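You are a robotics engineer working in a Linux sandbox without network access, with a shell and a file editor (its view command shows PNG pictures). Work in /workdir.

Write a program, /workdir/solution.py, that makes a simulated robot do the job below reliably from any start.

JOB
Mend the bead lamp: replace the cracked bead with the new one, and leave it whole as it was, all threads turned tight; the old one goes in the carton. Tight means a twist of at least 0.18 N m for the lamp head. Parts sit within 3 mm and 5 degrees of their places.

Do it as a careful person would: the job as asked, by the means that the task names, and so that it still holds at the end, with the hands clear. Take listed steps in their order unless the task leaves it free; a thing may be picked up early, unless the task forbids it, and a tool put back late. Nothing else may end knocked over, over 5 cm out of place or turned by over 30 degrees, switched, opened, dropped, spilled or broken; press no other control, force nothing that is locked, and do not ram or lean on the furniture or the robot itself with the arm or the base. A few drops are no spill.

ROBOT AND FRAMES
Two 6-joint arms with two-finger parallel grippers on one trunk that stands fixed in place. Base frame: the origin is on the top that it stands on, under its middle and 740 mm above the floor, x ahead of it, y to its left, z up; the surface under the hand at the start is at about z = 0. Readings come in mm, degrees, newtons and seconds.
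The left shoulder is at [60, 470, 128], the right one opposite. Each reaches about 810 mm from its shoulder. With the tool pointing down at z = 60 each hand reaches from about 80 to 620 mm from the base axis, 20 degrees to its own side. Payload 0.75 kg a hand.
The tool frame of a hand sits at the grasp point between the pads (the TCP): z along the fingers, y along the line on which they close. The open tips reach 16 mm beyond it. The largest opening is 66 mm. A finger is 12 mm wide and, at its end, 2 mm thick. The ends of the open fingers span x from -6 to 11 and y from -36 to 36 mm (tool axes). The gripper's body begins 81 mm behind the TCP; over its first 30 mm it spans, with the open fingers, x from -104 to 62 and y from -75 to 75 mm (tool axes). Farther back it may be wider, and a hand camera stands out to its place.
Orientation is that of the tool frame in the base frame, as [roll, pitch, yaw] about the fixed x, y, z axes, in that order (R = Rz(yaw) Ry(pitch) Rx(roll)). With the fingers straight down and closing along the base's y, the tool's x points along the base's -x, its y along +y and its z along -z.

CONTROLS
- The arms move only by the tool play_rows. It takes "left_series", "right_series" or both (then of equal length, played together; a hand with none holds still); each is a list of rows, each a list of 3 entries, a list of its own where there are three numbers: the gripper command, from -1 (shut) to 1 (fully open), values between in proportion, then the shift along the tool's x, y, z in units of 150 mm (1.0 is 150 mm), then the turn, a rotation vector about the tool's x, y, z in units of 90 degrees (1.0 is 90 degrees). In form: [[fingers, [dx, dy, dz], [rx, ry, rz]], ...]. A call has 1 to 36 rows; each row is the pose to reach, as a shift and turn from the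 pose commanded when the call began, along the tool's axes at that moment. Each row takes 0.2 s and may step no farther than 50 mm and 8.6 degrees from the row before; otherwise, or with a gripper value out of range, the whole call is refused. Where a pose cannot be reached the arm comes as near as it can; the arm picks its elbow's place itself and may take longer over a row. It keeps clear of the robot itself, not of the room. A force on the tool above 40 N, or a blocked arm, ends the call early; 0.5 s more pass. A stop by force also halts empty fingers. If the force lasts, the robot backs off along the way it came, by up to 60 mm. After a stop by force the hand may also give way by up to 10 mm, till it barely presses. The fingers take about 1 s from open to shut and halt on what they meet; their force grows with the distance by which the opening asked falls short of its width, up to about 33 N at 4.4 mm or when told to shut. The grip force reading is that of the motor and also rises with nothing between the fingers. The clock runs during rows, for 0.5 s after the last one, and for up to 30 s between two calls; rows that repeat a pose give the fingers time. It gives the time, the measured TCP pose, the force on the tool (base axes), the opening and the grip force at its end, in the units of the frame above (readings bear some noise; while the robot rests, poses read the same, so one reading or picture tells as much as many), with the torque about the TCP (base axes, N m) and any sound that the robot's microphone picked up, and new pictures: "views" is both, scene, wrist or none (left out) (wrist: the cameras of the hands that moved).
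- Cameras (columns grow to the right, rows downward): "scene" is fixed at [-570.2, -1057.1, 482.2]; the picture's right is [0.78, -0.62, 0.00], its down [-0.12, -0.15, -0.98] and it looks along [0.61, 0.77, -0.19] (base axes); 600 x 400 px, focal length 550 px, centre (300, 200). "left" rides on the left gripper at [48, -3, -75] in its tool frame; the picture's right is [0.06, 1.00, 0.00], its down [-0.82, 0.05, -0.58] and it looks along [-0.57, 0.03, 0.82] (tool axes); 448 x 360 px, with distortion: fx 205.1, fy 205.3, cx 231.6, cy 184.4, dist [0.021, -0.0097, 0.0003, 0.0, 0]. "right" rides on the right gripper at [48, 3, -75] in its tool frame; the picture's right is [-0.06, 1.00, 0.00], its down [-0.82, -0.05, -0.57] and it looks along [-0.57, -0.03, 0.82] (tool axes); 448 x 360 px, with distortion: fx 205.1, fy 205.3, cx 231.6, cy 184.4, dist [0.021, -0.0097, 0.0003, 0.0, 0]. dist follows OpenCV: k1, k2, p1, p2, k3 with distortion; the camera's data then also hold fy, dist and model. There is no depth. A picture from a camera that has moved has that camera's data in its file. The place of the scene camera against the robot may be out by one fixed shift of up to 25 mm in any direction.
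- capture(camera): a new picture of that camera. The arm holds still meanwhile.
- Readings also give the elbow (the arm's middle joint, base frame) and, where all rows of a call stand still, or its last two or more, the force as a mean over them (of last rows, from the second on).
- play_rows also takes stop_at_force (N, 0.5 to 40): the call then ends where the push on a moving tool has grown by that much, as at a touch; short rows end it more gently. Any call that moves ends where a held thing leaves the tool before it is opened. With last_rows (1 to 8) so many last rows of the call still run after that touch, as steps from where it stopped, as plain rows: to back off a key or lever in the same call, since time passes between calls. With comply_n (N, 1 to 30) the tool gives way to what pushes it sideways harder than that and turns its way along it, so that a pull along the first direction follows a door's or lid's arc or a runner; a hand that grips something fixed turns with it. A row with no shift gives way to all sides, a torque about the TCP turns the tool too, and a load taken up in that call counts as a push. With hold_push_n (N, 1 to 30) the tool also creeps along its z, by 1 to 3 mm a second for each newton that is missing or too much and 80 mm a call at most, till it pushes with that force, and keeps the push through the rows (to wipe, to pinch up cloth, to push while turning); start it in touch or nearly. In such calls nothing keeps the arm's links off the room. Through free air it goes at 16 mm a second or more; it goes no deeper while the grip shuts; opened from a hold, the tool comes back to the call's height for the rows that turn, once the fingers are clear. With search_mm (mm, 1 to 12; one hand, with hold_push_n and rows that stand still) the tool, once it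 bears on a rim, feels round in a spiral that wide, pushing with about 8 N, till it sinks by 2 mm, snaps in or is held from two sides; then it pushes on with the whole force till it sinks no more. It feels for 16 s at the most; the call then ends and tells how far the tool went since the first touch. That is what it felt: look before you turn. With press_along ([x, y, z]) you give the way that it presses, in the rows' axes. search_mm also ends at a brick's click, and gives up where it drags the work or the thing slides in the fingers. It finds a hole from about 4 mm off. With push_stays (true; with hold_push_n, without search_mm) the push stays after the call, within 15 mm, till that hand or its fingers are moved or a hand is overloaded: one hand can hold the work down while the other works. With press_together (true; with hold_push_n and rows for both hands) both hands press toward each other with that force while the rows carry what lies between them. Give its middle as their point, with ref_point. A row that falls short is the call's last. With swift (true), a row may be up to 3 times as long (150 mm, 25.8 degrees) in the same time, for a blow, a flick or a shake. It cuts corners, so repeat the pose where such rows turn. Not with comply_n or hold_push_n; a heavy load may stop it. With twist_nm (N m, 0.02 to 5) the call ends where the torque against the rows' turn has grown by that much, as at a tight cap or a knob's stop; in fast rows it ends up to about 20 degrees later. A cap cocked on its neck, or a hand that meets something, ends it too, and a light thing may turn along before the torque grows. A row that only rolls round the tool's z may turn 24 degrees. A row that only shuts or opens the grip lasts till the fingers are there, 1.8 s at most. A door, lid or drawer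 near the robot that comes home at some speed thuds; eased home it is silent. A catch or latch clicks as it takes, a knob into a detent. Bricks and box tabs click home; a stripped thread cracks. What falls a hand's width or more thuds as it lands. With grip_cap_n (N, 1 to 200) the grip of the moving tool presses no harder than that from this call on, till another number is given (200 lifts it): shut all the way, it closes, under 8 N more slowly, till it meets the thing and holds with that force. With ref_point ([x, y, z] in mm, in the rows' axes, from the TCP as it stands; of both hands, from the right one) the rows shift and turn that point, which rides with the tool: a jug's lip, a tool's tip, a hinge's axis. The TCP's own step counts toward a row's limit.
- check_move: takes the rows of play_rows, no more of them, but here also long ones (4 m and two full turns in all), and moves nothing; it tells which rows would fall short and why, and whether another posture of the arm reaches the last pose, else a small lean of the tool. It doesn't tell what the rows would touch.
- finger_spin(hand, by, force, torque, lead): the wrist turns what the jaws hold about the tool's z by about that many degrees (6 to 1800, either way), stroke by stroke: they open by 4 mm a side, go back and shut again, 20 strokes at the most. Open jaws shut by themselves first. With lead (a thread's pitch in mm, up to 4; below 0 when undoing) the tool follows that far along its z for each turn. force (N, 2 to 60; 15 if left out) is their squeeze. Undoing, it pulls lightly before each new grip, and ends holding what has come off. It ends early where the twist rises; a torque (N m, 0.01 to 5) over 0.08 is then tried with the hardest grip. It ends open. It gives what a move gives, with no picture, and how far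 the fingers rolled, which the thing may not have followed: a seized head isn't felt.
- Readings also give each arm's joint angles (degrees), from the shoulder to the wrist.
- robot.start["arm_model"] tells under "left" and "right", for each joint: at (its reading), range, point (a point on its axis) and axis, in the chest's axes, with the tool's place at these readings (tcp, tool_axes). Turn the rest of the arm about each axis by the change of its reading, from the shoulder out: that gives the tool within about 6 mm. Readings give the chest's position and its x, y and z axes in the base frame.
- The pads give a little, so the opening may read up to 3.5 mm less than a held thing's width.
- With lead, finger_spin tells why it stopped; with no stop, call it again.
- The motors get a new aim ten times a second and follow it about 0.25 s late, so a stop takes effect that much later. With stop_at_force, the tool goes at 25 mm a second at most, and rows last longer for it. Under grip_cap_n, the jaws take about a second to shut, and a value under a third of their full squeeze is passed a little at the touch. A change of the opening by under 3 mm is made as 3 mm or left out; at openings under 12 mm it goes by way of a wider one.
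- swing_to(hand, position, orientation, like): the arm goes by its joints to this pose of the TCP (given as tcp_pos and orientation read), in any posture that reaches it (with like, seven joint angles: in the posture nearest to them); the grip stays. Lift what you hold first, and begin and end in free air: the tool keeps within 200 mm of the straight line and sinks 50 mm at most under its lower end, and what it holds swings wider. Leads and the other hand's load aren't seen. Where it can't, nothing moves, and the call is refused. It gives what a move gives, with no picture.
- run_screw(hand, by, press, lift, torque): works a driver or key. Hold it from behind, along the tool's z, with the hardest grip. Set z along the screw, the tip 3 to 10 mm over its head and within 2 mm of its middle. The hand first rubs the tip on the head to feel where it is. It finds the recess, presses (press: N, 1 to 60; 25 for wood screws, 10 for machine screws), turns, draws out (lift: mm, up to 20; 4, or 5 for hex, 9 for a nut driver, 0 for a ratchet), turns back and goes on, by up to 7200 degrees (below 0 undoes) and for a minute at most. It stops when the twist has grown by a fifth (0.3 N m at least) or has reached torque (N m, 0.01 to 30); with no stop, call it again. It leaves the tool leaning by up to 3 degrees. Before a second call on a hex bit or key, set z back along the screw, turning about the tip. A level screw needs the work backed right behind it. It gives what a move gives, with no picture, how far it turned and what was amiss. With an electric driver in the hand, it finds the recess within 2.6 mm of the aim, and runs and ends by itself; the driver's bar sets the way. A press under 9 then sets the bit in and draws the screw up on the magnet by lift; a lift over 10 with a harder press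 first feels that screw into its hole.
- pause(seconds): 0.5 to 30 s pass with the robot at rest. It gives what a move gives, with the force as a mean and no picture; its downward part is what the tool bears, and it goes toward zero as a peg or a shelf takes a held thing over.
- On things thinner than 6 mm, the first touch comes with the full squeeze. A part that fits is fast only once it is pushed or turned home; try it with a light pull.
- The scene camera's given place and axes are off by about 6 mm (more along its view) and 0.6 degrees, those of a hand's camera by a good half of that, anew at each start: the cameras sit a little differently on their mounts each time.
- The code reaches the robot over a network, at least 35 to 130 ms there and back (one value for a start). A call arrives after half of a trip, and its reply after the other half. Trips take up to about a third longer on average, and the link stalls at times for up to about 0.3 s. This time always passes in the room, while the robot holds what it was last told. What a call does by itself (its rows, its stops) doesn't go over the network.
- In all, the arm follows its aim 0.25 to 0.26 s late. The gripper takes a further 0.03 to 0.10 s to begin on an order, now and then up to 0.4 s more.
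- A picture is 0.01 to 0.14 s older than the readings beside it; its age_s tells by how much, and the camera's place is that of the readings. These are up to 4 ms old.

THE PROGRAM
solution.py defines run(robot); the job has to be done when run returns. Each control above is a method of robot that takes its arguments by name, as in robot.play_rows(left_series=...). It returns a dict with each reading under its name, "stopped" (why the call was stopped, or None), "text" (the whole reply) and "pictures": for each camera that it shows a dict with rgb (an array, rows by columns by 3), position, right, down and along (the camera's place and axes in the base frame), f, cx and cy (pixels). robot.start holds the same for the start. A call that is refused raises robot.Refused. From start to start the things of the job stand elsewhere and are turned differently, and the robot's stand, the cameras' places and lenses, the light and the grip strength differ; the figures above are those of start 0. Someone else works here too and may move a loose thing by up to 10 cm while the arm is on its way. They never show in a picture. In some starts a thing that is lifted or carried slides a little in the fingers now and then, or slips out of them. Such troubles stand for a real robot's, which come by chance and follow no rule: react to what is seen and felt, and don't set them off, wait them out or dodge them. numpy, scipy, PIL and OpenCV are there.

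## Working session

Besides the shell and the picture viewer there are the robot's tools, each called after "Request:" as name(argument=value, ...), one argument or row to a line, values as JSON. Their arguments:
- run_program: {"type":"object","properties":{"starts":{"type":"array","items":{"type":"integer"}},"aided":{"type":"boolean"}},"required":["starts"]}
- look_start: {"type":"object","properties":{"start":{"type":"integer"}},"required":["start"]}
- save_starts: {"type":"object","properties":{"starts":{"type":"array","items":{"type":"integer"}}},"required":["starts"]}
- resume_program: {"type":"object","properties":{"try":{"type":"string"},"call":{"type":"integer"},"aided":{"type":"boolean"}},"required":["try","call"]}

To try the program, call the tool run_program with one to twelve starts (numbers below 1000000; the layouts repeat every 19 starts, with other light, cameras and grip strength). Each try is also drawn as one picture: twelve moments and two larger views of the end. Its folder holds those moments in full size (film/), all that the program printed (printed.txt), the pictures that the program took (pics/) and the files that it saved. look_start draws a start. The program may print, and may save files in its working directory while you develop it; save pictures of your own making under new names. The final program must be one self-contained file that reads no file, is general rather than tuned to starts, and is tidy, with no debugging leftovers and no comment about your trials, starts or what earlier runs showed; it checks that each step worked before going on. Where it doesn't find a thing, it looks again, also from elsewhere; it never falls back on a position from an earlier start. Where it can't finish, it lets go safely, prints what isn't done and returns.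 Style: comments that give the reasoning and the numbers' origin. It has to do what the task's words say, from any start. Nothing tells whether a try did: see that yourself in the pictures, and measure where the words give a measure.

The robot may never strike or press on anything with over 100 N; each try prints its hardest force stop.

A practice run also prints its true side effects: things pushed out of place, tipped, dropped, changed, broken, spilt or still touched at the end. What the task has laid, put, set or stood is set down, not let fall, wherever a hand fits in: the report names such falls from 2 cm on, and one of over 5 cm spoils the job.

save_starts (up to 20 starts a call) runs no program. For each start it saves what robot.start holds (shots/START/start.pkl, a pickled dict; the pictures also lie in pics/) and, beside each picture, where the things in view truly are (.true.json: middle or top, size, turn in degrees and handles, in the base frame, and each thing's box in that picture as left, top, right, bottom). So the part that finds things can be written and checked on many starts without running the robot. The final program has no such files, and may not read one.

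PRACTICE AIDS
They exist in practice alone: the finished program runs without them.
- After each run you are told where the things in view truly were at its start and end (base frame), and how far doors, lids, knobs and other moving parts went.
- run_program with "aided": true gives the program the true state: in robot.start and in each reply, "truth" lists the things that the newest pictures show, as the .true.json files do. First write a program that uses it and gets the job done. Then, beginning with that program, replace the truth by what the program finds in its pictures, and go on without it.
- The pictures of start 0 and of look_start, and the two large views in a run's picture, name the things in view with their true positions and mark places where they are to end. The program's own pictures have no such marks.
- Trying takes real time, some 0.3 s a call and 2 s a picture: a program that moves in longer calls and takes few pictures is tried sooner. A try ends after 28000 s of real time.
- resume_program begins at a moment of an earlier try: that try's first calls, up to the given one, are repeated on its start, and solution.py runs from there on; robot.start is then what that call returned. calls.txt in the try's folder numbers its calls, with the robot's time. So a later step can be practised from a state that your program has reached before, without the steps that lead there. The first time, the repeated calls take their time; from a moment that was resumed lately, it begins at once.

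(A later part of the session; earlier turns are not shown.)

Request:
run_program(
  starts=[40,21,59,78,63,65,57,58,60,61,62,64],
  aided=true,
)

```text
start 40: the program ran to its end; ended at 671 s after 396 calls; force stops 0; side effects: none; picture: runs/016_start40/film.png
truly, at the start (base frame, mm): lamp foot middle [185.0, 27.0, 85.0], turned -88.0 degrees; yellow drum middle [185.0, 27.0, 45.0], turned -88.0 degrees; bead middle [277.0, 238.0, 26.0], turned -126.0 degrees; pink disc middle [185.0, 27.0, 115.0], turned -88.0 degrees; blue spindle middle [185.0, 27.0, 141.0], turned -88.0 degrees; dome shade middle [185.0, 27.0, 208.0], turned -88.0 degrees; cracked bead middle [185.0, 27.0, 83.0], turned -88.0 degrees; scrap tray top [191.0, -163.0, 4.0], turned -60.0 degrees; leaflet middle [405.0, 306.0, 133.0], turned -92.0 degrees; scarf middle [257.0, -521.0, 25.0], its own corners [[241.0, -539.0, 6.0], [222.0, -639.0, 36.0], [202.0, -584.0, 53.0], [360.0, -404.0, 1.0]], 25% lying open; small board middle [208.0, 321.0, 4.0], turned -101.0 degrees
truly, at the end (base frame, mm): lamp foot middle [185.0, 27.0, 85.0], turned -89.0 degrees; yellow drum middle [185.0, 27.0, 45.0], turned -89.0 degrees; bead middle [185.0, 27.0, 83.0], turned 155.0 degrees; pink disc middle [185.0, 28.0, 115.0], turned -83.0 degrees; blue spindle middle [186.0, 28.0, 141.0], turned -77.0 degrees; dome shade middle [185.0, 28.0, 208.0], turned -85.0 degrees; cracked bead middle [191.0, -173.0, 27.0], turned -93.0 degrees; scrap tray top [191.0, -163.0, 4.0], turned -60.0 degrees; scarf middle [257.0, -521.0, 25.0], its own corners [[241.0, -539.0, 6.0], [222.0, -639.0, 36.0], [202.0, -584.0, 53.0], [360.0, -404.0, 1.0]], 25% lying open; leaflet middle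 [405.0, 306.0, 133.0], turned -92.0 degrees; small board middle [208.0, 321.0, 4.0], turned -101.0 degrees
The lamp is mended.
real 988 s, cpu 17 s, clock 671, calls 396, pictures 99

start 21: the program ran to its end; ended at 669 s after 407 calls; force stops 0; side effects: none; picture: runs/016_start21/film.png
truly, at the start (base frame, mm): lamp foot middle [185.0, 27.0, 85.0], turned -88.0 degrees; yellow drum middle [185.0, 27.0, 45.0], turned -88.0 degrees; bead middle [277.0, 238.0, 26.0], turned -126.0 degrees; pink disc middle [185.0, 27.0, 115.0], turned -88.0 degrees; blue spindle middle [185.0, 27.0, 141.0], turned -88.0 degrees; dome shade middle [185.0, 27.0, 208.0], turned -88.0 degrees; cracked bead middle [185.0, 27.0, 83.0], turned -88.0 degrees; scrap tray top [191.0, -163.0, 4.0], turned -60.0 degrees; leaflet middle [405.0, 306.0, 133.0], turned -92.0 degrees; scarf middle [257.0, -521.0, 25.0], its own corners [[241.0, -539.0, 6.0], [222.0, -639.0, 36.0], [202.0, -584.0, 53.0], [360.0, -404.0, 1.0]], 25% lying open; small board middle [208.0, 321.0, 4.0], turned -101.0 degrees
truly, at the end (base frame, mm): lamp foot middle [185.0, 27.0, 85.0], turned -89.0 degrees; yellow drum middle [185.0, 27.0, 45.0], turned -89.0 degrees; bead middle [186.0, 26.0, 83.0], turned 168.0 degrees; pink disc middle [186.0, 27.0, 115.0], turned -88.0 degrees; blue spindle middle [185.0, 27.0, 141.0], turned -90.0 degrees; dome shade middle [186.0, 27.0, 208.0], turned -87.0 degrees; cracked bead middle [189.0, -170.0, 27.0], turned -93.0 degrees; scrap tray top [191.0, -163.0, 4.0], turned -60.0 degrees; scarf middle [257.0, -521.0, 25.0], its own corners [[241.0, -539.0, 6.0], [222.0, -639.0, 36.0], [202.0, -584.0, 53.0], [360.0, -404.0, 1.0]],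 25% lying open; leaflet middle [405.0, 306.0, 133.0], turned -92.0 degrees; small board middle [208.0, 321.0, 4.0], turned -101.0 degrees
The lamp is mended.
real 1022 s, cpu 17 s, clock 668, calls 407, pictures 99

start 59: the program ran to its end; ended at 687 s after 418 calls; force stops 0; side effects: none; picture: runs/016_start59/film.png
truly, at the start (base frame, mm): lamp foot middle [185.0, 27.0, 85.0], turned -88.0 degrees; yellow drum middle [185.0, 27.0, 45.0], turned -88.0 degrees; bead middle [277.0, 239.0, 26.0], turned -126.0 degrees; pink disc middle [185.0, 27.0, 115.0], turned -88.0 degrees; blue spindle middle [185.0, 27.0, 141.0], turned -88.0 degrees; dome shade middle [185.0, 27.0, 208.0], turned -88.0 degrees; cracked bead middle [185.0, 27.0, 83.0], turned -88.0 degrees; scrap tray top [191.0, -163.0, 4.0], turned -60.0 degrees; leaflet middle [405.0, 306.0, 133.0], turned -92.0 degrees; carton middle [191.0, -163.0, 14.0], turned -60.0 degrees; small board middle [208.0, 322.0, 4.0], turned -101.0 degrees
truly, at the end (base frame, mm): lamp foot middle [186.0, 30.0, 85.0], turned -88.0 degrees; yellow drum middle [186.0, 30.0, 45.0], turned -88.0 degrees; bead middle [186.0, 30.0, 83.0], turned 29.0 degrees; pink disc middle [187.0, 30.0, 115.0], turned -74.0 degrees; blue spindle middle [186.0, 30.0, 141.0], turned -78.0 degrees; dome shade middle [186.0, 30.0, 208.0], turned -91.0 degrees; cracked bead middle [190.0, -170.0, 27.0], turned -93.0 degrees; scrap tray top [191.0, -163.0, 4.0], turned -60.0 degrees; scarf middle [257.0, -521.0, 25.0], its own corners [[241.0, -539.0, 6.0], [223.0, -638.0, 36.0], [202.0, -584.0, 53.0], [360.0, -404.0, 1.0]], 25% lying open; leaflet middle [405.0, 306.0, 133.0], turned -92.0 degrees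; small board middle [208.0, 322.0, 4.0], turned -101.0 degrees
The lamp is mended.
real 1054 s, cpu 18 s, clock 687, calls 418, pictures 99

start 78: the program ran to its end; ended at 667 s after 403 calls; force stops 0; side effects: none; picture: runs/016_start78/film.png
truly, at the start (base frame, mm): lamp foot middle [185.0, 27.0, 85.0], turned -88.0 degrees; yellow drum middle [185.0, 27.0, 45.0], turned -88.0 degrees; bead middle [277.0, 238.0, 26.0], turned -126.0 degrees; pink disc middle [185.0, 27.0, 115.0], turned -88.0 degrees; blue spindle middle [185.0, 27.0, 141.0], turned -88.0 degrees; dome shade middle [185.0, 27.0, 208.0], turned -88.0 degrees; cracked bead middle [185.0, 27.0, 83.0], turned -88.0 degrees; scrap tray top [191.0, -163.0, 4.0], turned -60.0 degrees; leaflet middle [405.0, 306.0, 133.0], turned -92.0 degrees; carton middle [191.0, -163.0, 14.0], turned -60.0 degrees; small board middle [208.0, 321.0, 4.0], turned -101.0 degrees
truly, at the end (base frame, mm): lamp foot middle [188.0, 28.0, 85.0], turned -88.0 degrees; yellow drum middle [188.0, 28.0, 45.0], turned -88.0 degrees; bead middle [187.0, 29.0, 83.0], turned 157.0 degrees; pink disc middle [187.0, 29.0, 115.0], turned -89.0 degrees; blue spindle middle [187.0, 29.0, 141.0], turned -81.0 degrees; dome shade middle [187.0, 29.0, 208.0], turned -92.0 degrees; cracked bead middle [189.0, -170.0, 27.0], turned -93.0 degrees; scrap tray top [191.0, -163.0, 4.0], turned -60.0 degrees; scarf middle [257.0, -521.0, 25.0], its own corners [[241.0, -539.0, 6.0], [222.0, -639.0, 36.0], [202.0, -584.0, 53.0], [360.0, -404.0, 1.0]], 25% lying open; leaflet middle [405.0, 306.0, 133.0], turned -92.0 degrees; small board middle [208.0, 321.0, 4.0], turned -101.0 degrees
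The lamp is mended.
real 1027 s, cpu 17 s, clock 666, calls 403, pictures 99

start 63: the program ran to its end; ended at 719 s after 446 calls; force stops 0; side effects: none; picture: runs/016_start63/film.png
truly, at the start (base frame, mm): lamp foot middle [218.0, 124.0, 85.0], turned -9.0 degrees; yellow drum middle [218.0, 124.0, 45.0], turned -9.0 degrees; bead middle [222.0, 487.0, 26.0], turned -148.0 degrees; pink disc middle [218.0, 124.0, 115.0], turned -9.0 degrees; dome shade middle [218.0, 124.0, 208.0], turned -9.0 degrees; cracked bead middle [218.0, 124.0, 83.0], turned -9.0 degrees; scrap tray top [249.0, -131.0, 4.0], turned -80.0 degrees; scarf middle [307.0, -471.0, 25.0], its own corners [[291.0, -489.0, 6.0], [272.0, -589.0, 36.0], [252.0, -534.0, 53.0], [410.0, -354.0, 1.0]], 25% lying open; leaflet middle [467.0, 344.0, 133.0], turned -100.0 degrees; small board middle [250.0, 310.0, 4.0], turned -85.0 degrees
truly, at the end (base frame, mm): lamp foot middle [218.0, 128.0, 85.0], turned -7.0 degrees; yellow drum middle [218.0, 128.0, 45.0], turned -7.0 degrees; bead middle [218.0, 128.0, 83.0], turned 42.0 degrees; pink disc middle [218.0, 128.0, 115.0], turned -3.0 degrees; blue spindle middle [218.0, 128.0, 141.0], turned -11.0 degrees; dome shade middle [217.0, 128.0, 208.0], turned 16.0 degrees; cracked bead middle [252.0, -135.0, 27.0], turned -16.0 degrees; scrap tray top [249.0, -131.0, 4.0], turned -80.0 degrees; scarf middle [307.0, -471.0, 25.0], its own corners [[291.0, -489.0, 6.0], [272.0, -589.0, 36.0], [252.0, -534.0, 53.0], [410.0, -354.0, 1.0]], 25% lying open; leaflet middle [467.0, 344.0, 133.0], turned -100.0 degrees; small board middle [250.0, 310.0, 4.0], turned -85.0 degrees
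Trouble: the lamp head slipped out of the fingers
Trouble: the new bead did not come down on its seat
Trouble: the shade slipped out of the fingers
The lamp is mended.
real 1046 s, cpu 29 s, clock 719, calls 446, pictures 115

start 65: the program ran to its end; ended at 571 s after 350 calls; force stops 0; side effects: none; picture: runs/016_start65/film.png
truly, at the start (base frame, mm): lamp foot middle [163.0, 69.0, 85.0], turned -109.0 degrees; yellow drum middle [163.0, 69.0, 45.0], turned -109.0 degrees; bead middle [246.0, 508.0, 23.0], turned -150.0 degrees; pink disc middle [163.0, 69.0, 115.0], turned -109.0 degrees; blue spindle middle [163.0, 69.0, 141.0], turned -109.0 degrees; dome shade middle [163.0, 69.0, 208.0], turned -109.0 degrees; cracked bead middle [163.0, 69.0, 83.0], turned -109.0 degrees; scrap tray top [253.0, -133.0, 4.0], turned -57.0 degrees; leaflet middle [421.0, 351.0, 133.0], turned -91.0 degrees; scarf middle [307.0, -471.0, 25.0], its own corners [[291.0, -489.0, 6.0], [272.0, -589.0, 36.0], [252.0, -534.0, 53.0], [410.0, -354.0, 1.0]], 25% lying open; small board middle [250.0, 375.0, 4.0], turned -90.0 degrees
truly, at the end (base frame, mm): lamp foot middle [164.0, 71.0, 85.0], turned -107.0 degrees; yellow drum middle [164.0, 71.0, 45.0], turned -107.0 degrees; bead middle [165.0, 72.0, 83.0], turned 122.0 degrees; pink disc middle [165.0, 71.0, 115.0], turned -111.0 degrees; blue spindle middle [164.0, 71.0, 141.0], turned -111.0 degrees; dome shade middle [164.0, 72.0, 208.0], turned -107.0 degrees; cracked bead middle [249.0, -138.0, 27.0], turned -105.0 degrees; scrap tray top [253.0, -133.0, 4.0], turned -57.0 degrees; scarf middle [307.0, -471.0, 25.0], its own corners [[291.0, -489.0, 6.0], [272.0, -589.0,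 36.0], [252.0, -534.0, 53.0], [410.0, -354.0, 1.0]], 25% lying open; leaflet middle [421.0, 351.0, 133.0], turned -91.0 degrees; small board middle [250.0, 375.0, 4.0], turned -90.0 degrees
The lamp is mended.
real 868 s, cpu 14 s, clock 571, calls 350, pictures 87

start 57: the program ran to its end; ended at 604 s after 374 calls; force stops 0; side effects: none; picture: runs/016_start57/film.png
truly, at the start (base frame, mm): lamp foot middle [182.0, 175.0, 85.0], turned -80.0 degrees; yellow drum middle [182.0, 175.0, 45.0], turned -80.0 degrees; bead middle [217.0, 417.0, 31.0], turned 26.0 degrees; pink disc middle [182.0, 175.0, 115.0], turned -80.0 degrees; blue spindle middle [182.0, 175.0, 141.0], turned -80.0 degrees; dome shade middle [182.0, 175.0, 208.0], turned -80.0 degrees; cracked bead middle [182.0, 175.0, 83.0], turned -80.0 degrees; scrap tray top [256.0, -40.0, 4.0], turned -108.0 degrees; scarf middle [307.0, -371.0, 25.0], its own corners [[291.0, -389.0, 6.0], [272.0, -489.0, 36.0], [252.0, -434.0, 53.0], [410.0, -254.0, 1.0]], 25% lying open; leaflet middle [472.0, 408.0, 133.0], turned -80.0 degrees; small board middle [238.0, 436.0, 4.0], turned -85.0 degrees
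truly, at the end (base frame, mm): lamp foot middle [182.0, 175.0, 85.0], turned -80.0 degrees; yellow drum middle [182.0, 175.0, 45.0], turned -80.0 degrees; bead middle [182.0, 175.0, 83.0], turned -23.0 degrees; pink disc middle [182.0, 175.0, 115.0], turned -86.0 degrees; blue spindle middle [182.0, 175.0, 141.0], turned -79.0 degrees; dome shade middle [182.0, 175.0, 208.0], turned -84.0 degrees; cracked bead middle [256.0, -37.0, 27.0], turned -82.0 degrees; scrap tray top [256.0, -40.0, 4.0], turned -108.0 degrees; scarf middle [307.0, -371.0, 25.0], its own corners [[291.0, -389.0, 6.0], [272.0, -489.0, 36.0], [252.0, -434.0, 53.0], [410.0, -254.0, 1.0]], 25% lying open; small board middle [238.0, 436.0, 4.0], turned -85.0 degrees; leaflet middle [472.0, 408.0, 133.0], turned -80.0 degrees
Trouble: the disc slipped out of the fingers
Trouble: the disc slipped out of the fingers
The lamp is mended.
real 927 s, cpu 16 s, clock 604, calls 374, pictures 100

start 58: the program ran to its end; ended at 540 s after 350 calls; force stops 0; side effects: none; picture: runs/016_start58/film.png
truly, at the start (base frame, mm): lamp foot middle [96.0, 235.0, 85.0], turned -116.0 degrees; yellow drum middle [96.0, 235.0, 45.0], turned -116.0 degrees; bead middle [290.0, 482.0, 31.0], turned -128.0 degrees; pink disc middle [96.0, 235.0, 115.0], turned -116.0 degrees; blue spindle middle [96.0, 235.0, 141.0], turned -116.0 degrees; dome shade middle [96.0, 235.0, 208.0], turned -116.0 degrees; cracked bead middle [96.0, 235.0, 83.0], turned -116.0 degrees; scrap tray top [239.0, -57.0, 4.0], turned -74.0 degrees; scarf middle [307.0, -371.0, 25.0], its own corners [[291.0, -389.0, 6.0], [272.0, -489.0, 36.0], [252.0, -434.0, 53.0], [410.0, -254.0, 1.0]], 25% lying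 open; small board middle [266.0, 433.0, 4.0], turned -94.0 degrees; leaflet middle [495.0, 423.0, 133.0], turned -81.0 degrees
truly, at the end (base frame, mm): lamp foot middle [95.0, 233.0, 85.0], turned -117.0 degrees; yellow drum middle [95.0, 233.0, 45.0], turned -117.0 degrees; bead middle [95.0, 233.0, 83.0], turned 146.0 degrees; pink disc middle [95.0, 234.0, 115.0], turned -119.0 degrees; blue spindle middle [95.0, 234.0, 141.0], turned -116.0 degrees; dome shade middle [95.0, 233.0, 208.0], turned -117.0 degrees; cracked bead middle [238.0, -53.0, 27.0], turned -106.0 degrees; scrap tray top [238.0, -56.0, 4.0], turned -74.0 degrees; scarf middle [307.0, -371.0, 25.0], its own corners [[291.0, -389.0, 6.0], [272.0, -489.0, 36.0], [252.0, -434.0, 53.0], [410.0, -254.0, 1.0]], 25% lying open; small board middle [266.0, 433.0, 4.0], turned -94.0 degrees; leaflet middle [495.0, 423.0, 133.0], turned -81.0 degrees
The lamp is mended.
real 849 s, cpu 14 s, clock 540, calls 350, pictures 89

start 60: the program ran to its end; ended at 245 s after 142 calls; force stops 0; side effects: none; picture: runs/016_start60/film.png
truly, at the start (base frame, mm): lamp foot middle [214.0, 212.0, 85.0], turned -68.0 degrees; yellow drum middle [214.0, 212.0, 45.0], turned -68.0 degrees; bead middle [241.0, 455.0, 31.0], turned 43.0 degrees; pink disc middle [214.0, 212.0, 115.0], turned -68.0 degrees; blue spindle middle [214.0, 212.0, 141.0], turned -68.0 degrees; dome shade middle [214.0, 212.0, 208.0], turned -68.0 degrees; cracked bead middle [214.0, 212.0, 83.0], turned -68.0 degrees; scrap tray top [231.0, -41.0, 4.0], turned -98.0 degrees; leaflet middle [467.0, 445.0, 133.0], turned -83.0 degrees; scarf middle [307.0, -371.0, 25.0], its own corners [[291.0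, -389.0, 6.0], [272.0, -489.0, 36.0], [252.0, -434.0, 53.0], [410.0, -254.0, 1.0]], 25% lying open; small board middle [241.0, 418.0, 4.0], turned -64.0 degrees
truly, at the end (base frame, mm): lamp foot middle [213.0, 211.0, 85.0], turned -67.0 degrees; yellow drum middle [213.0, 211.0, 45.0], turned -67.0 degrees; bead middle [241.0, 455.0, 31.0], turned 43.0 degrees; pink disc middle [213.0, 211.0, 115.0], turned -67.0 degrees; blue spindle middle [335.0, 741.0, 17.0], turned 35.0 degrees; dome shade middle [156.0, 719.0, 36.0], turned 61.0 degrees; lamp head middle [63.0, 264.0, 29.0], turned -98.0 degrees; cracked bead middle [213.0, 211.0, 83.0], turned -67.0 degrees; scrap tray top [231.0, -41.0, 4.0], turned -98.0 degrees; scarf middle [307.0, -371.0, 25.0], its own corners [[291.0, -389.0, 6.0], [272.0, -489.0, 36.0], [252.0, -434.0, 53.0], [410.0, -254.0, 1.0]], 25% lying open; leaflet middle [467.0, 445.0, 133.0], turned -83.0 degrees; small board middle [241.0, 418.0, 4.0], turned -64.0 degrees
Trouble: there is no free spot for the disc
Trouble: there is no free spot for the disc
Trouble: there is no free spot for the disc
Trouble: there is no free spot for the disc
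Not done: the new bead is not on the lamp; the disc is not on the lamp; the spindle is not on the lamp; the lamp head is not on the lamp; the shade is not on the lamp; the cracked bead is not in the carton
real 385 s, cpu 7 s, clock 245, calls 142, pictures 39

start 61: the program ran to its end; ended at 552 s after 352 calls; force stops 0; side effects: none; picture: runs/016_start61/film.png
truly, at the start (base frame, mm): lamp foot middle [104.0, 234.0, 85.0], turned -72.0 degrees; yellow drum middle [104.0, 234.0, 45.0], turned -72.0 degrees; bead middle [221.0, 455.0, 31.0], turned 72.0 degrees; pink disc middle [104.0, 234.0, 115.0], turned -72.0 degrees; dome shade middle [104.0, 234.0, 208.0], turned -72.0 degrees; cracked bead middle [104.0, 234.0, 83.0], turned -72.0 degrees; scrap tray top [264.0, -14.0, 4.0], turned -95.0 degrees; scarf middle [307.0, -371.0, 25.0], its own corners [[291.0, -389.0, 6.0], [272.0, -489.0, 36.0], [252.0, -434.0, 53.0], [410.0, -254.0, 1.0]], 25% lying open; leaflet middle [506.0, 405.0, 133.0], turned -79.0 degrees; small board middle [270.0, 451.0, 4.0], turned -99.0 degrees
truly, at the end (base frame, mm): lamp foot middle [104.0, 236.0, 85.0], turned -70.0 degrees; yellow drum middle [104.0, 236.0, 45.0], turned -70.0 degrees; bead middle [104.0, 236.0, 83.0], turned -2.0 degrees; pink disc middle [104.0, 236.0, 115.0], turned -77.0 degrees; blue spindle middle [104.0, 236.0, 141.0], turned -75.0 degrees; dome shade middle [104.0, 236.0, 208.0], turned -65.0 degrees; cracked bead middle [264.0, -9.0, 27.0], turned -60.0 degrees; scrap tray top [264.0, -14.0, 4.0], turned -95.0 degrees; scarf middle [307.0, -371.0, 25.0], its own corners [[291.0, -389.0, 6.0], [272.0, -489.0, 36.0], [252.0, -434.0, 53.0], [410.0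, -254.0, 1.0]], 25% lying open; small board middle [270.0, 451.0, 4.0], turned -99.0 degrees; leaflet middle [506.0, 405.0, 133.0], turned -79.0 degrees
The lamp is mended.
real 863 s, cpu 14 s, clock 552, calls 352, pictures 89

start 62: the program ran to its end; ended at 597 s after 365 calls; force stops 0; side effects: none; picture: runs/016_start62/film.png
truly, at the start (base frame, mm): lamp foot middle [135.0, 229.0, 85.0], turned -52.0 degrees; yellow drum middle [135.0, 229.0, 45.0], turned -52.0 degrees; bead middle [287.0, 478.0, 31.0], turned 58.0 degrees; pink disc middle [135.0, 229.0, 115.0], turned -52.0 degrees; blue spindle middle [135.0, 229.0, 141.0], turned -52.0 degrees; dome shade middle [135.0, 229.0, 208.0], turned -52.0 degrees; cracked bead middle [135.0, 229.0, 83.0], turned -52.0 degrees; scrap tray top [235.0, 2.0, 4.0], turned -114.0 degrees; leaflet middle [483.0, 431.0, 133.0], turned -91.0 degrees; scarf middle [307.0, -371.0, 25.0], its own corners [[291.0, -389.0, 6.0], [272.0, -489.0, 36.0], [252.0, -434.0, 53.0], [410.0, -254.0, 1.0]], 25% lying open; small board middle [255.0, 450.0, 4.0], turned -69.0 degrees
truly, at the end (base frame, mm): lamp foot middle [135.0, 229.0, 85.0], turned -52.0 degrees; yellow drum middle [135.0, 229.0, 45.0], turned -52.0 degrees; bead middle [135.0, 229.0, 83.0], turned -16.0 degrees; pink disc middle [134.0, 229.0, 115.0], turned -40.0 degrees; blue spindle middle [134.0, 229.0, 141.0], turned -46.0 degrees; dome shade middle [134.0, 229.0, 208.0], turned -47.0 degrees; cracked bead middle [232.0, 0.0, 27.0], turned -49.0 degrees; scarf middle [307.0, -371.0, 25.0], its own corners [[291.0, -389.0, 6.0], [272.0, -489.0, 36.0], [252.0, -434.0, 53.0], [410.0, -254.0, 1.0]], 25% lying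 open; small board middle [255.0, 450.0, 4.0], turned -69.0 degrees; leaflet middle [483.0, 431.0, 133.0], turned -91.0 degrees
The lamp is mended.
real 960 s, cpu 15 s, clock 597, calls 365, pictures 93

start 64: the program ran to its end; ended at 584 s after 360 calls; force stops 0; side effects: none; picture: runs/016_start64/film.png
truly, at the start (base frame, mm): lamp foot middle [122.0, 198.0, 85.0], turned -76.0 degrees; yellow drum middle [122.0, 198.0, 45.0], turned -76.0 degrees; bead middle [231.0, 453.0, 31.0], turned -48.0 degrees; pink disc middle [122.0, 198.0, 115.0], turned -76.0 degrees; blue spindle middle [122.0, 198.0, 141.0], turned -76.0 degrees; dome shade middle [122.0, 198.0, 208.0], turned -76.0 degrees; cracked bead middle [122.0, 198.0, 83.0], turned -76.0 degrees; scrap tray top [254.0, -21.0, 4.0], turned -51.0 degrees; scarf middle [307.0, -371.0, 25.0], its own corners [[291.0, -389.0, 6.0], [272.0, -489.0, 36.0], [252.0, -434.0, 53.0], [410.0, -254.0, 1.0]], 25% lying open; leaflet middle [463.0, 436.0, 133.0], turned -82.0 degrees; small board middle [250.0, 475.0, 4.0], turned -90.0 degrees
truly, at the end (base frame, mm): lamp foot middle [122.0, 198.0, 85.0], turned -77.0 degrees; yellow drum middle [122.0, 198.0, 45.0], turned -77.0 degrees; bead middle [122.0, 198.0, 83.0], turned -118.0 degrees; pink disc middle [122.0, 198.0, 115.0], turned -59.0 degrees; blue spindle middle [122.0, 198.0, 141.0], turned -79.0 degrees; dome shade middle [122.0, 198.0, 208.0], turned -72.0 degrees; cracked bead middle [254.0, -24.0, 27.0], turned -68.0 degrees; scarf middle [307.0, -371.0, 25.0], its own corners [[291.0, -389.0, 6.0], [272.0, -489.0, 36.0], [252.0, -434.0, 53.0], [410.0, -254.0, 1.0]], 25% lying open; small board middle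 [250.0, 475.0, 4.0], turned -90.0 degrees; leaflet middle [463.0, 436.0, 133.0], turned -82.0 degrees
The lamp is mended.
real 904 s, cpu 15 s, clock 584, calls 360, pictures 93
```

```bash
cd /workdir && wc -l src/*.py && cat src/10_geometry.py src/20_arm.py src/30_parts.py
```

```text
   76 src/10_geometry.py
  177 src/20_arm.py
   81 src/30_parts.py
  299 src/40_vision.py
  132 src/50_eye.py
  142 src/60_scene.py
  262 src/70_hand.py
  194 src/80_finder.py
  554 src/85_job.py
    4 src/90_run.py
 1921 total
import cv2
import numpy as np
from scipy.spatial.transform import Rotation

# ---------------------------------------------------------------------------
# Geometry. Lengths are in mm, angles in radians, poses are 4 x 4 matrices.
# ---------------------------------------------------------------------------

DEG = np.pi / 180
UP = np.array([0.0, 0.0, 1.0])
norm = np.linalg.norm


def unit(vector):
    return vector / norm(vector)


def rot(vector):
    """Rotation matrix of a rotation vector."""
    return cv2.Rodrigues(np.asarray(vector, float))[0]


def rotvec(matrix):
    return Rotation.from_matrix(matrix[..., :3, :3]).as_rotvec()


def pose(position=(0, 0, 0), rotation=np.eye(3)):
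    result = np.eye(4)
    result[:3, :3], result[:3, 3] = rotation, position
    return result


def inverse(frame):
    return pose(-frame[:3, 3] @ frame[:3, :3], frame[:3, :3].T)


def apply(frame, points):
    return points @ frame[:3, :3].T + frame[:3, 3]


def raised(frame, height):
    return pose(height * UP) @ frame


def bearing(vector):
    return np.arctan2(vector[1], vector[0])


def towards(angle):
    return np.array([np.cos(angle), np.sin(angle), 0.0])


def wrapped(angle):
    return (angle + np.pi) % (2 * np.pi) - np.pi


def angle_between(a, b):
    return np.arctan2(norm(np.cross(a, b)), a @ b)


def swing(a, b):
    """The shortest rotation that takes direction a to direction b."""
    normal = np.cross(a, b)
    if norm(normal) < 1e-9:
        normal = np.cross(a, np.eye(3)[np.argmin(np.abs(a))])
    return rot(unit(normal) * angle_between(a, b))


def hand_axes(heading, lean=0.0):
    """Fingers down and the camera looking towards heading; lean tips the fingers that way."""
    return rot(heading * UP) @ rot([0, -lean, 0]) @ np.diag([-1.0, 1.0, -1.0])


class Trouble(Exception):
    """A step did not work; the text says what was seen or felt."""


# ---------------------------------------------------------------------------
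# The arm
# ---------------------------------------------------------------------------

class Arm:
    """One arm, driven in true joint angles: the readings plus the calibrated offsets."""

    JOINTS = [0, 1, 3, 4, 5, 6]  # the third entry of the readings is not a joint
    # Friction makes each joint stop this far short of its command (commanded minus read
    # angle after a move), so every command leads by as much in the direction of travel.
    PLAY = DEG * np.array([0.15, 0.88, 0.42, 0.15, 0.22, 0.2])
    SAG = DEG * np.array([0.0, -0.55, -0.2, 0.0, 0.15, 0.0])  # the same difference, from gravity
    # Longest row: the limits of 50 mm and 8.6 degrees, less room for that lead.
    ROW_MM, ROW_TURN, MAX_ROWS = 34.0, 6.0 * DEG, 36
    OPENING = 66.0

    def __init__(self, robot, side):
        self.robot, self.side = robot, side
        model = robot.start["arm_model"][side]
        chest = pose(robot.start["chest position"], np.transpose(robot.start["chest axes"]))
        self.zero = DEG * np.array(model["at"])[self.JOINTS]
        self.limits = DEG * np.array(model["range"])[self.JOINTS]
        self.pivots = apply(chest, np.array(model["point"])[self.JOINTS])
        self.axes = np.array([unit(chest[:3, :3] @ model["axis"][i]) for i in self.JOINTS])
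        self.shoulder = self.pivots[1]
        self.tool = chest @ pose(model["tcp"], rot(rotvec(np.transpose(model["tool_axes"]))))
        self.twists = np.zeros((6, 4, 4))
        for twist, axis, pivot in zip(self.twists, self.axes, self.pivots):
            twist[:3, :3], twist[:3, 3] = np.cross(np.eye(3), axis), np.cross(pivot, axis)
        self.offsets = np.zeros(6)
        self.lead = np.zeros(6)
        self.fingers = 1.0
        self.take_readings(robot.start)

    def chain(self, q):
        """Tool pose, joint axes and joint pivots for joint angles of shape (..., 6)."""
        frame, axes, pivots = np.eye(4), [], []
        for k, twist in enumerate(self.twists):
            angle = (q[..., k] - self.zero[k])[..., None, None]
            frame = frame @ (np.eye(4) + np.sin(angle) * twist + (1 - np.cos(angle)) * (twist @ twist))
            axes.append(frame[..., :3, :3] @ self.axes[k])
            pivots.append(frame[..., :3, :3] @ self.pivots[k] + frame[..., :3, 3])
        return frame @ self.tool, np.stack(axes, -2), np.stack(pivots, -2)

    def linearise(self, q, goal):
        """Jacobian and pose error; turns count at a lever of 200 mm, the hand's length."""
        tool, axes, pivots = self.chain(q)
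        shifts = np.cross(axes, tool[..., None, :3, 3] - pivots)
        turn = rotvec(goal[..., :3, :3] @ np.swapaxes(tool[..., :3, :3], -1, -2))
        error = np.concatenate([goal[..., :3, 3] - tool[..., :3, 3], 200 * turn], -1)
        return np.concatenate([shifts, 200 * axes], -1), error

    def solve(self, goals, seed=None):
        """Joint angles for an array of tool poses, and which of them are within reach."""
        goals = np.array(goals)
        q = np.tile(DEG * np.array([0, 0, 90, 0, 80, 0]) if seed is None else seed, (len(goals), 1))
        if seed is None:
            out = (goals[:, :3, 3] - 200 * goals[:, :3, 2] - self.shoulder).T
            q[:, 0] = self.axes[0, 2] * bearing(out)
            rest = np.swapaxes(self.chain(q)[0][:, :3, :3], 1, 2) @ goals[:, :3, :3]
            q[:, 5] = (self.axes[5] @ self.tool[:3, 2]) * np.arctan2(-rest[:, 0, 1], rest[:, 1, 1])
        for _ in range(40):
            columns, error = self.linearise(q, goals)
            if np.abs(error).max() < 0.01:
                break
            normal = columns @ np.swapaxes(columns, 1, 2) + 25 * np.eye(6)
            step = np.linalg.solve(normal, columns @ error[..., None])[..., 0]
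            q = q + step / np.maximum(1, np.abs(step).max(1, keepdims=True) / 0.3)
        if seed is None:
            q = wrapped(q)
        return q, (np.abs(error).max(1) < 0.1) & self.allowed(q)

    def allowed(self, q):
        """Inside the joint ranges, and away from the straight wrist and the straight elbow."""
        inside = np.all((q > self.limits[:, 0] + 3 * DEG) & (q < self.limits[:, 1] - 3 * DEG), -1)
        return inside & (q[..., 4] > 12 * DEG) & (q[..., 2] > 20 * DEG)

    def take_readings(self, reply):
        """The joint readings are rounded to 0.1 degree; the tool's reading refines them."""
        side = self.side
        turn = Rotation.from_euler("xyz", reply[side + "_orientation"], degrees=True)
        q = DEG * np.array(reply[side + "_joint angles"])[self.JOINTS]
        columns, error = self.linearise(q, pose(reply[side + "_tcp_pos"], turn.as_matrix()))
        self.read = q + np.linalg.solve(columns @ columns.T + 100 ** 2 * np.eye(6), columns @ error)
        self.width = reply[side + "_width"]
        self.force = np.array(reply[side + "_wrist_force"])
        self.torque = np.array(reply[side + "_wrist_torque"])
        self.stopped = reply.get("stopped") or ""

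    @property
    def q(self):
        return self.read + self.offsets

    @property
    def pose(self):
        return self.chain(self.q)[0]

    def play(self, rows, **options):
        """Play rows of (shift, turn) in the tool's axes; tells whether they ran to the end."""
        series = [[self.fingers, [float(x) / 150 for x in shift], [float(x) / (90 * DEG) for x in turn]]
                  for shift, turn in rows]
        before = self.read
        self.take_readings(self.robot.play_rows(**{self.side + "_series": series}, **options))
        if self.stopped:  # a stop puts the command back to where the tool is
            self.lead = np.zeros(6)
        elif self.fingers > -1:  # with nothing held, a joint moves only towards its command
            travel = self.read - before
            self.lead = np.where(np.abs(travel) > 0.15 * DEG, self.PLAY * np.sign(travel), self.lead)
        return not self.stopped

    def still(self, rows=1, **options):
        return self.play([(np.zeros(3), np.zeros(3))] * rows, **options)

    def set_opening(self, width, **options):
        self.fingers = float(np.clip(2 * width / self.OPENING - 1, -1, 1))
        self.still(**options)

    def follow(self, path, **options):
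        """Go through true joint angles, one row each; tells whether the end was reached."""
        for first in range(0, len(path), self.MAX_ROWS):
            before = self.read
            at, command = before, before + self.lead
            origin = inverse(self.chain(command + self.SAG)[0])
            rows = []
            for q in path[first:first + self.MAX_ROWS] - self.offsets:
                moves = np.abs(q - at) > 0.06 * DEG
                command = np.where(moves, q + self.PLAY * np.sign(q - at), command)
                at = np.where(moves, q, at)
                row = origin @ self.chain(command + self.SAG)[0]
                rows.append((row[:3, 3], rotvec(row)))
            if not self.play(rows, **options):
                return False
            # A joint that has moved trails by its play, whatever the load on it.
            moved = np.abs(self.read - before) > 0.15 * DEG
            self.lead = np.where(moved, command - at, np.clip(command - self.read, -self.PLAY, self.PLAY))
        return True

    def paced(self, way, pace=1.0):
        """Rows along a finely sampled way, eased at both ends so that nothing overshoots."""
        tools = self.chain(way)[0]
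        shifts = norm(np.diff(tools[:, :3, 3], axis=0), axis=1) / self.ROW_MM
        turns = norm(rotvec(tools[1:, :3, :3] @ np.swapaxes(tools[:-1, :3, :3], 1, 2)), axis=1) / self.ROW_TURN
        length = np.r_[0, np.cumsum(np.maximum(shifts, turns) / pace + 1e-9)]
        steps = [0.25]
        while sum(steps) < length[-1]:
            count = len(steps) + 1
            steps = [min(1.0, 0.4 * (k + 1), 0.25 * (count - k)) for k in range(count)]
        marks = np.cumsum(steps) * length[-1] / sum(steps)
        return np.stack([np.interp(marks, length, way[:, k]) for k in range(6)], 1)

    def line(self, goal, q=None):
        """Joint angles along the straight line from q to a tool pose; None if out of reach."""
        q = self.q if q is None else q
        start = self.chain(q)[0]
        shift, turn = goal[:3, 3] - start[:3, 3], rotvec(goal[:3, :3] @ start[:3, :3].T)
        count = 2 + int(max(norm(shift) / 12, norm(turn) / (6 * DEG)))
        way, reached = self.solve([pose(start[:3, 3] + s * shift, rot(s * turn) @ start[:3, :3])
                                   for s in np.linspace(0, 1, count)], q)
        return way if reached[-1] and np.abs(np.diff(way, axis=0)).max() < 20 * DEG else None

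    def straight(self, goal, pace=1.0, **options):
        way = self.line(goal)
        if way is None:
            raise Trouble("the hand cannot reach where it has to go")
        return self.follow(self.paced(way, pace), **options)

    def settle(self, goal, within=1.0):
        """Correct the last millimetres by the readings, in free air.

        Joints that stick and slip leave about 1 mm. Height matters less: it is found by touch.
        """
        for _ in range(3):
            error = self.pose[:3, 3] - goal[:3, 3]
            tilt = angle_between(self.pose[:3, 2], goal[:3, 2])
            if (norm(error[:2]) < within and abs(error[2]) < 3 and tilt < DEG) or not self.straight(goal):
                break

# ---------------------------------------------------------------------------
# The lamp's parts, as convex solids of revolution. Sizes are measured from pictures of them.
# ---------------------------------------------------------------------------

class Piece:
    """A solid of one colour, turned about z from a profile of (radius, height) corners."""

    def __init__(self, colour, profile):
        self.colour, self.profile = colour, np.array(profile, float)
        radius, height = self.profile[:, :1], self.profile[:, 1:]
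        around = np.linspace(0, 2 * np.pi, 72, endpoint=False)
        self.points = np.stack([radius * np.cos(around), radius * np.sin(around), height + 0 * around],
                               -1).reshape(-1, 3)
        self.radius, self.low, self.high = radius.max(), height.min(), height.max()

    def lifted(self, height):
        return Piece(self.colour, self.profile + [0, height])


def arc(radius, height, first, last, middle=0.0):
    """Profile along an ellipse between two latitudes (degrees)."""
    return [(radius * np.cos(a), middle + height * np.sin(a)) for a in DEG * np.linspace(first, last, 13)]


def mirrored(profile):
    return [(r, -z) for r, z in profile] + list(profile)


class Part:
    """A loose part. Its frame sits at mid-height, z along its hole."""

    def __init__(self, name, pieces, half, seat, grip, width, tilts=()):
        self.name, self.pieces = name, pieces
        self.half = half  # half its height
        self.seat = seat  # height of its middle on the lamp
        self.grip = grip  # height of the TCP above its middle
        self.width = width  # what the fingers read when they hold it
        self.tilts = tilts  # at which it may rest when it has fallen over, in degrees
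        self.reversible = len(pieces) == 1  # the beads are the same either way up
        self.radius = max(piece.radius for piece in pieces)
        self.points = np.vstack([piece.points[::3] for piece in pieces])
        self.points[:, 2] = np.clip(self.points[:, 2], -half, half)

    def resting_height(self, rotation):
        """Height of its middle over what it rests on, when it is turned so."""
        return -np.min(self.points @ rotation[2, :3])


ROD_TOP, ROD_RADIUS, DRUM_TOP = 170.0, 5.0, 60.0
FOOT = [Piece("stone", [(69.8, 0), (69.8, 27), (67, 30)]),
        Piece("brass", [(23.5, 30), (26.7, 33), (26.7, 57), (23.5, DRUM_TOP)])]
BEAD_PIECES = [Piece("teal", arc(26.65, 26.65, -59.7, 59.7))]

# The beads are gripped above their middles, so that the fingers stay clear of the part below,
# and the palm clear of the rod's top.
OLD_BEAD = Part("cracked bead", BEAD_PIECES, half=23, seat=83, grip=14, width=52)
NEW_BEAD = Part("new bead", BEAD_PIECES, half=23, seat=83, grip=11, width=52)
DISC = Part("disc", [Piece("pink", mirrored([(28, 5.1), (24.7, 9)]))],
            half=9, seat=115, grip=11, width=53, tilts=(90,))
SPINDLE = Part("spindle", [Piece("blue", mirrored([(25, 4), (13.8, 17)]))],
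               half=17, seat=141, grip=6, width=47, tilts=(50, 90))
HEAD = Part("lamp head", [Piece("white", [(20, -12.5), (20, 16.5), (17.8, 18.5)]),
                          Piece("brass", [(20, -28.5), (20, -12.5)]),
                          Piece("brass", [(9.7, 18.5), (9.7, 27), (8, 28.5)])],
            half=28.5, seat=186.5, grip=2, width=39, tilts=(90,))
SHADE = Part("shade", [Piece("orange", arc(83, 46.3, 0, 78, middle=-37.1)),
                       Piece("brass", [(17, 6.8), (17, 11.7)]),
                       Piece("brass", [(10.8, 11.7), (10.8, 32.2), (8, 35.3)]),
                       Piece("cap", [(8, 35.31)])],
             half=36, seat=208, grip=33, width=21)


def lamp_pieces(stack):
    """The foot with these parts on it, in a frame on the table under the rod."""
    pieces = FOOT + [piece.lifted(part.seat) for part in stack for piece in part.pieces]
    top = max(piece.high for piece in pieces)
    if top < ROD_TOP:
        pieces.append(Piece("brass", [(ROD_RADIUS, top), (ROD_RADIUS, ROD_TOP)]))
    return pieces
```

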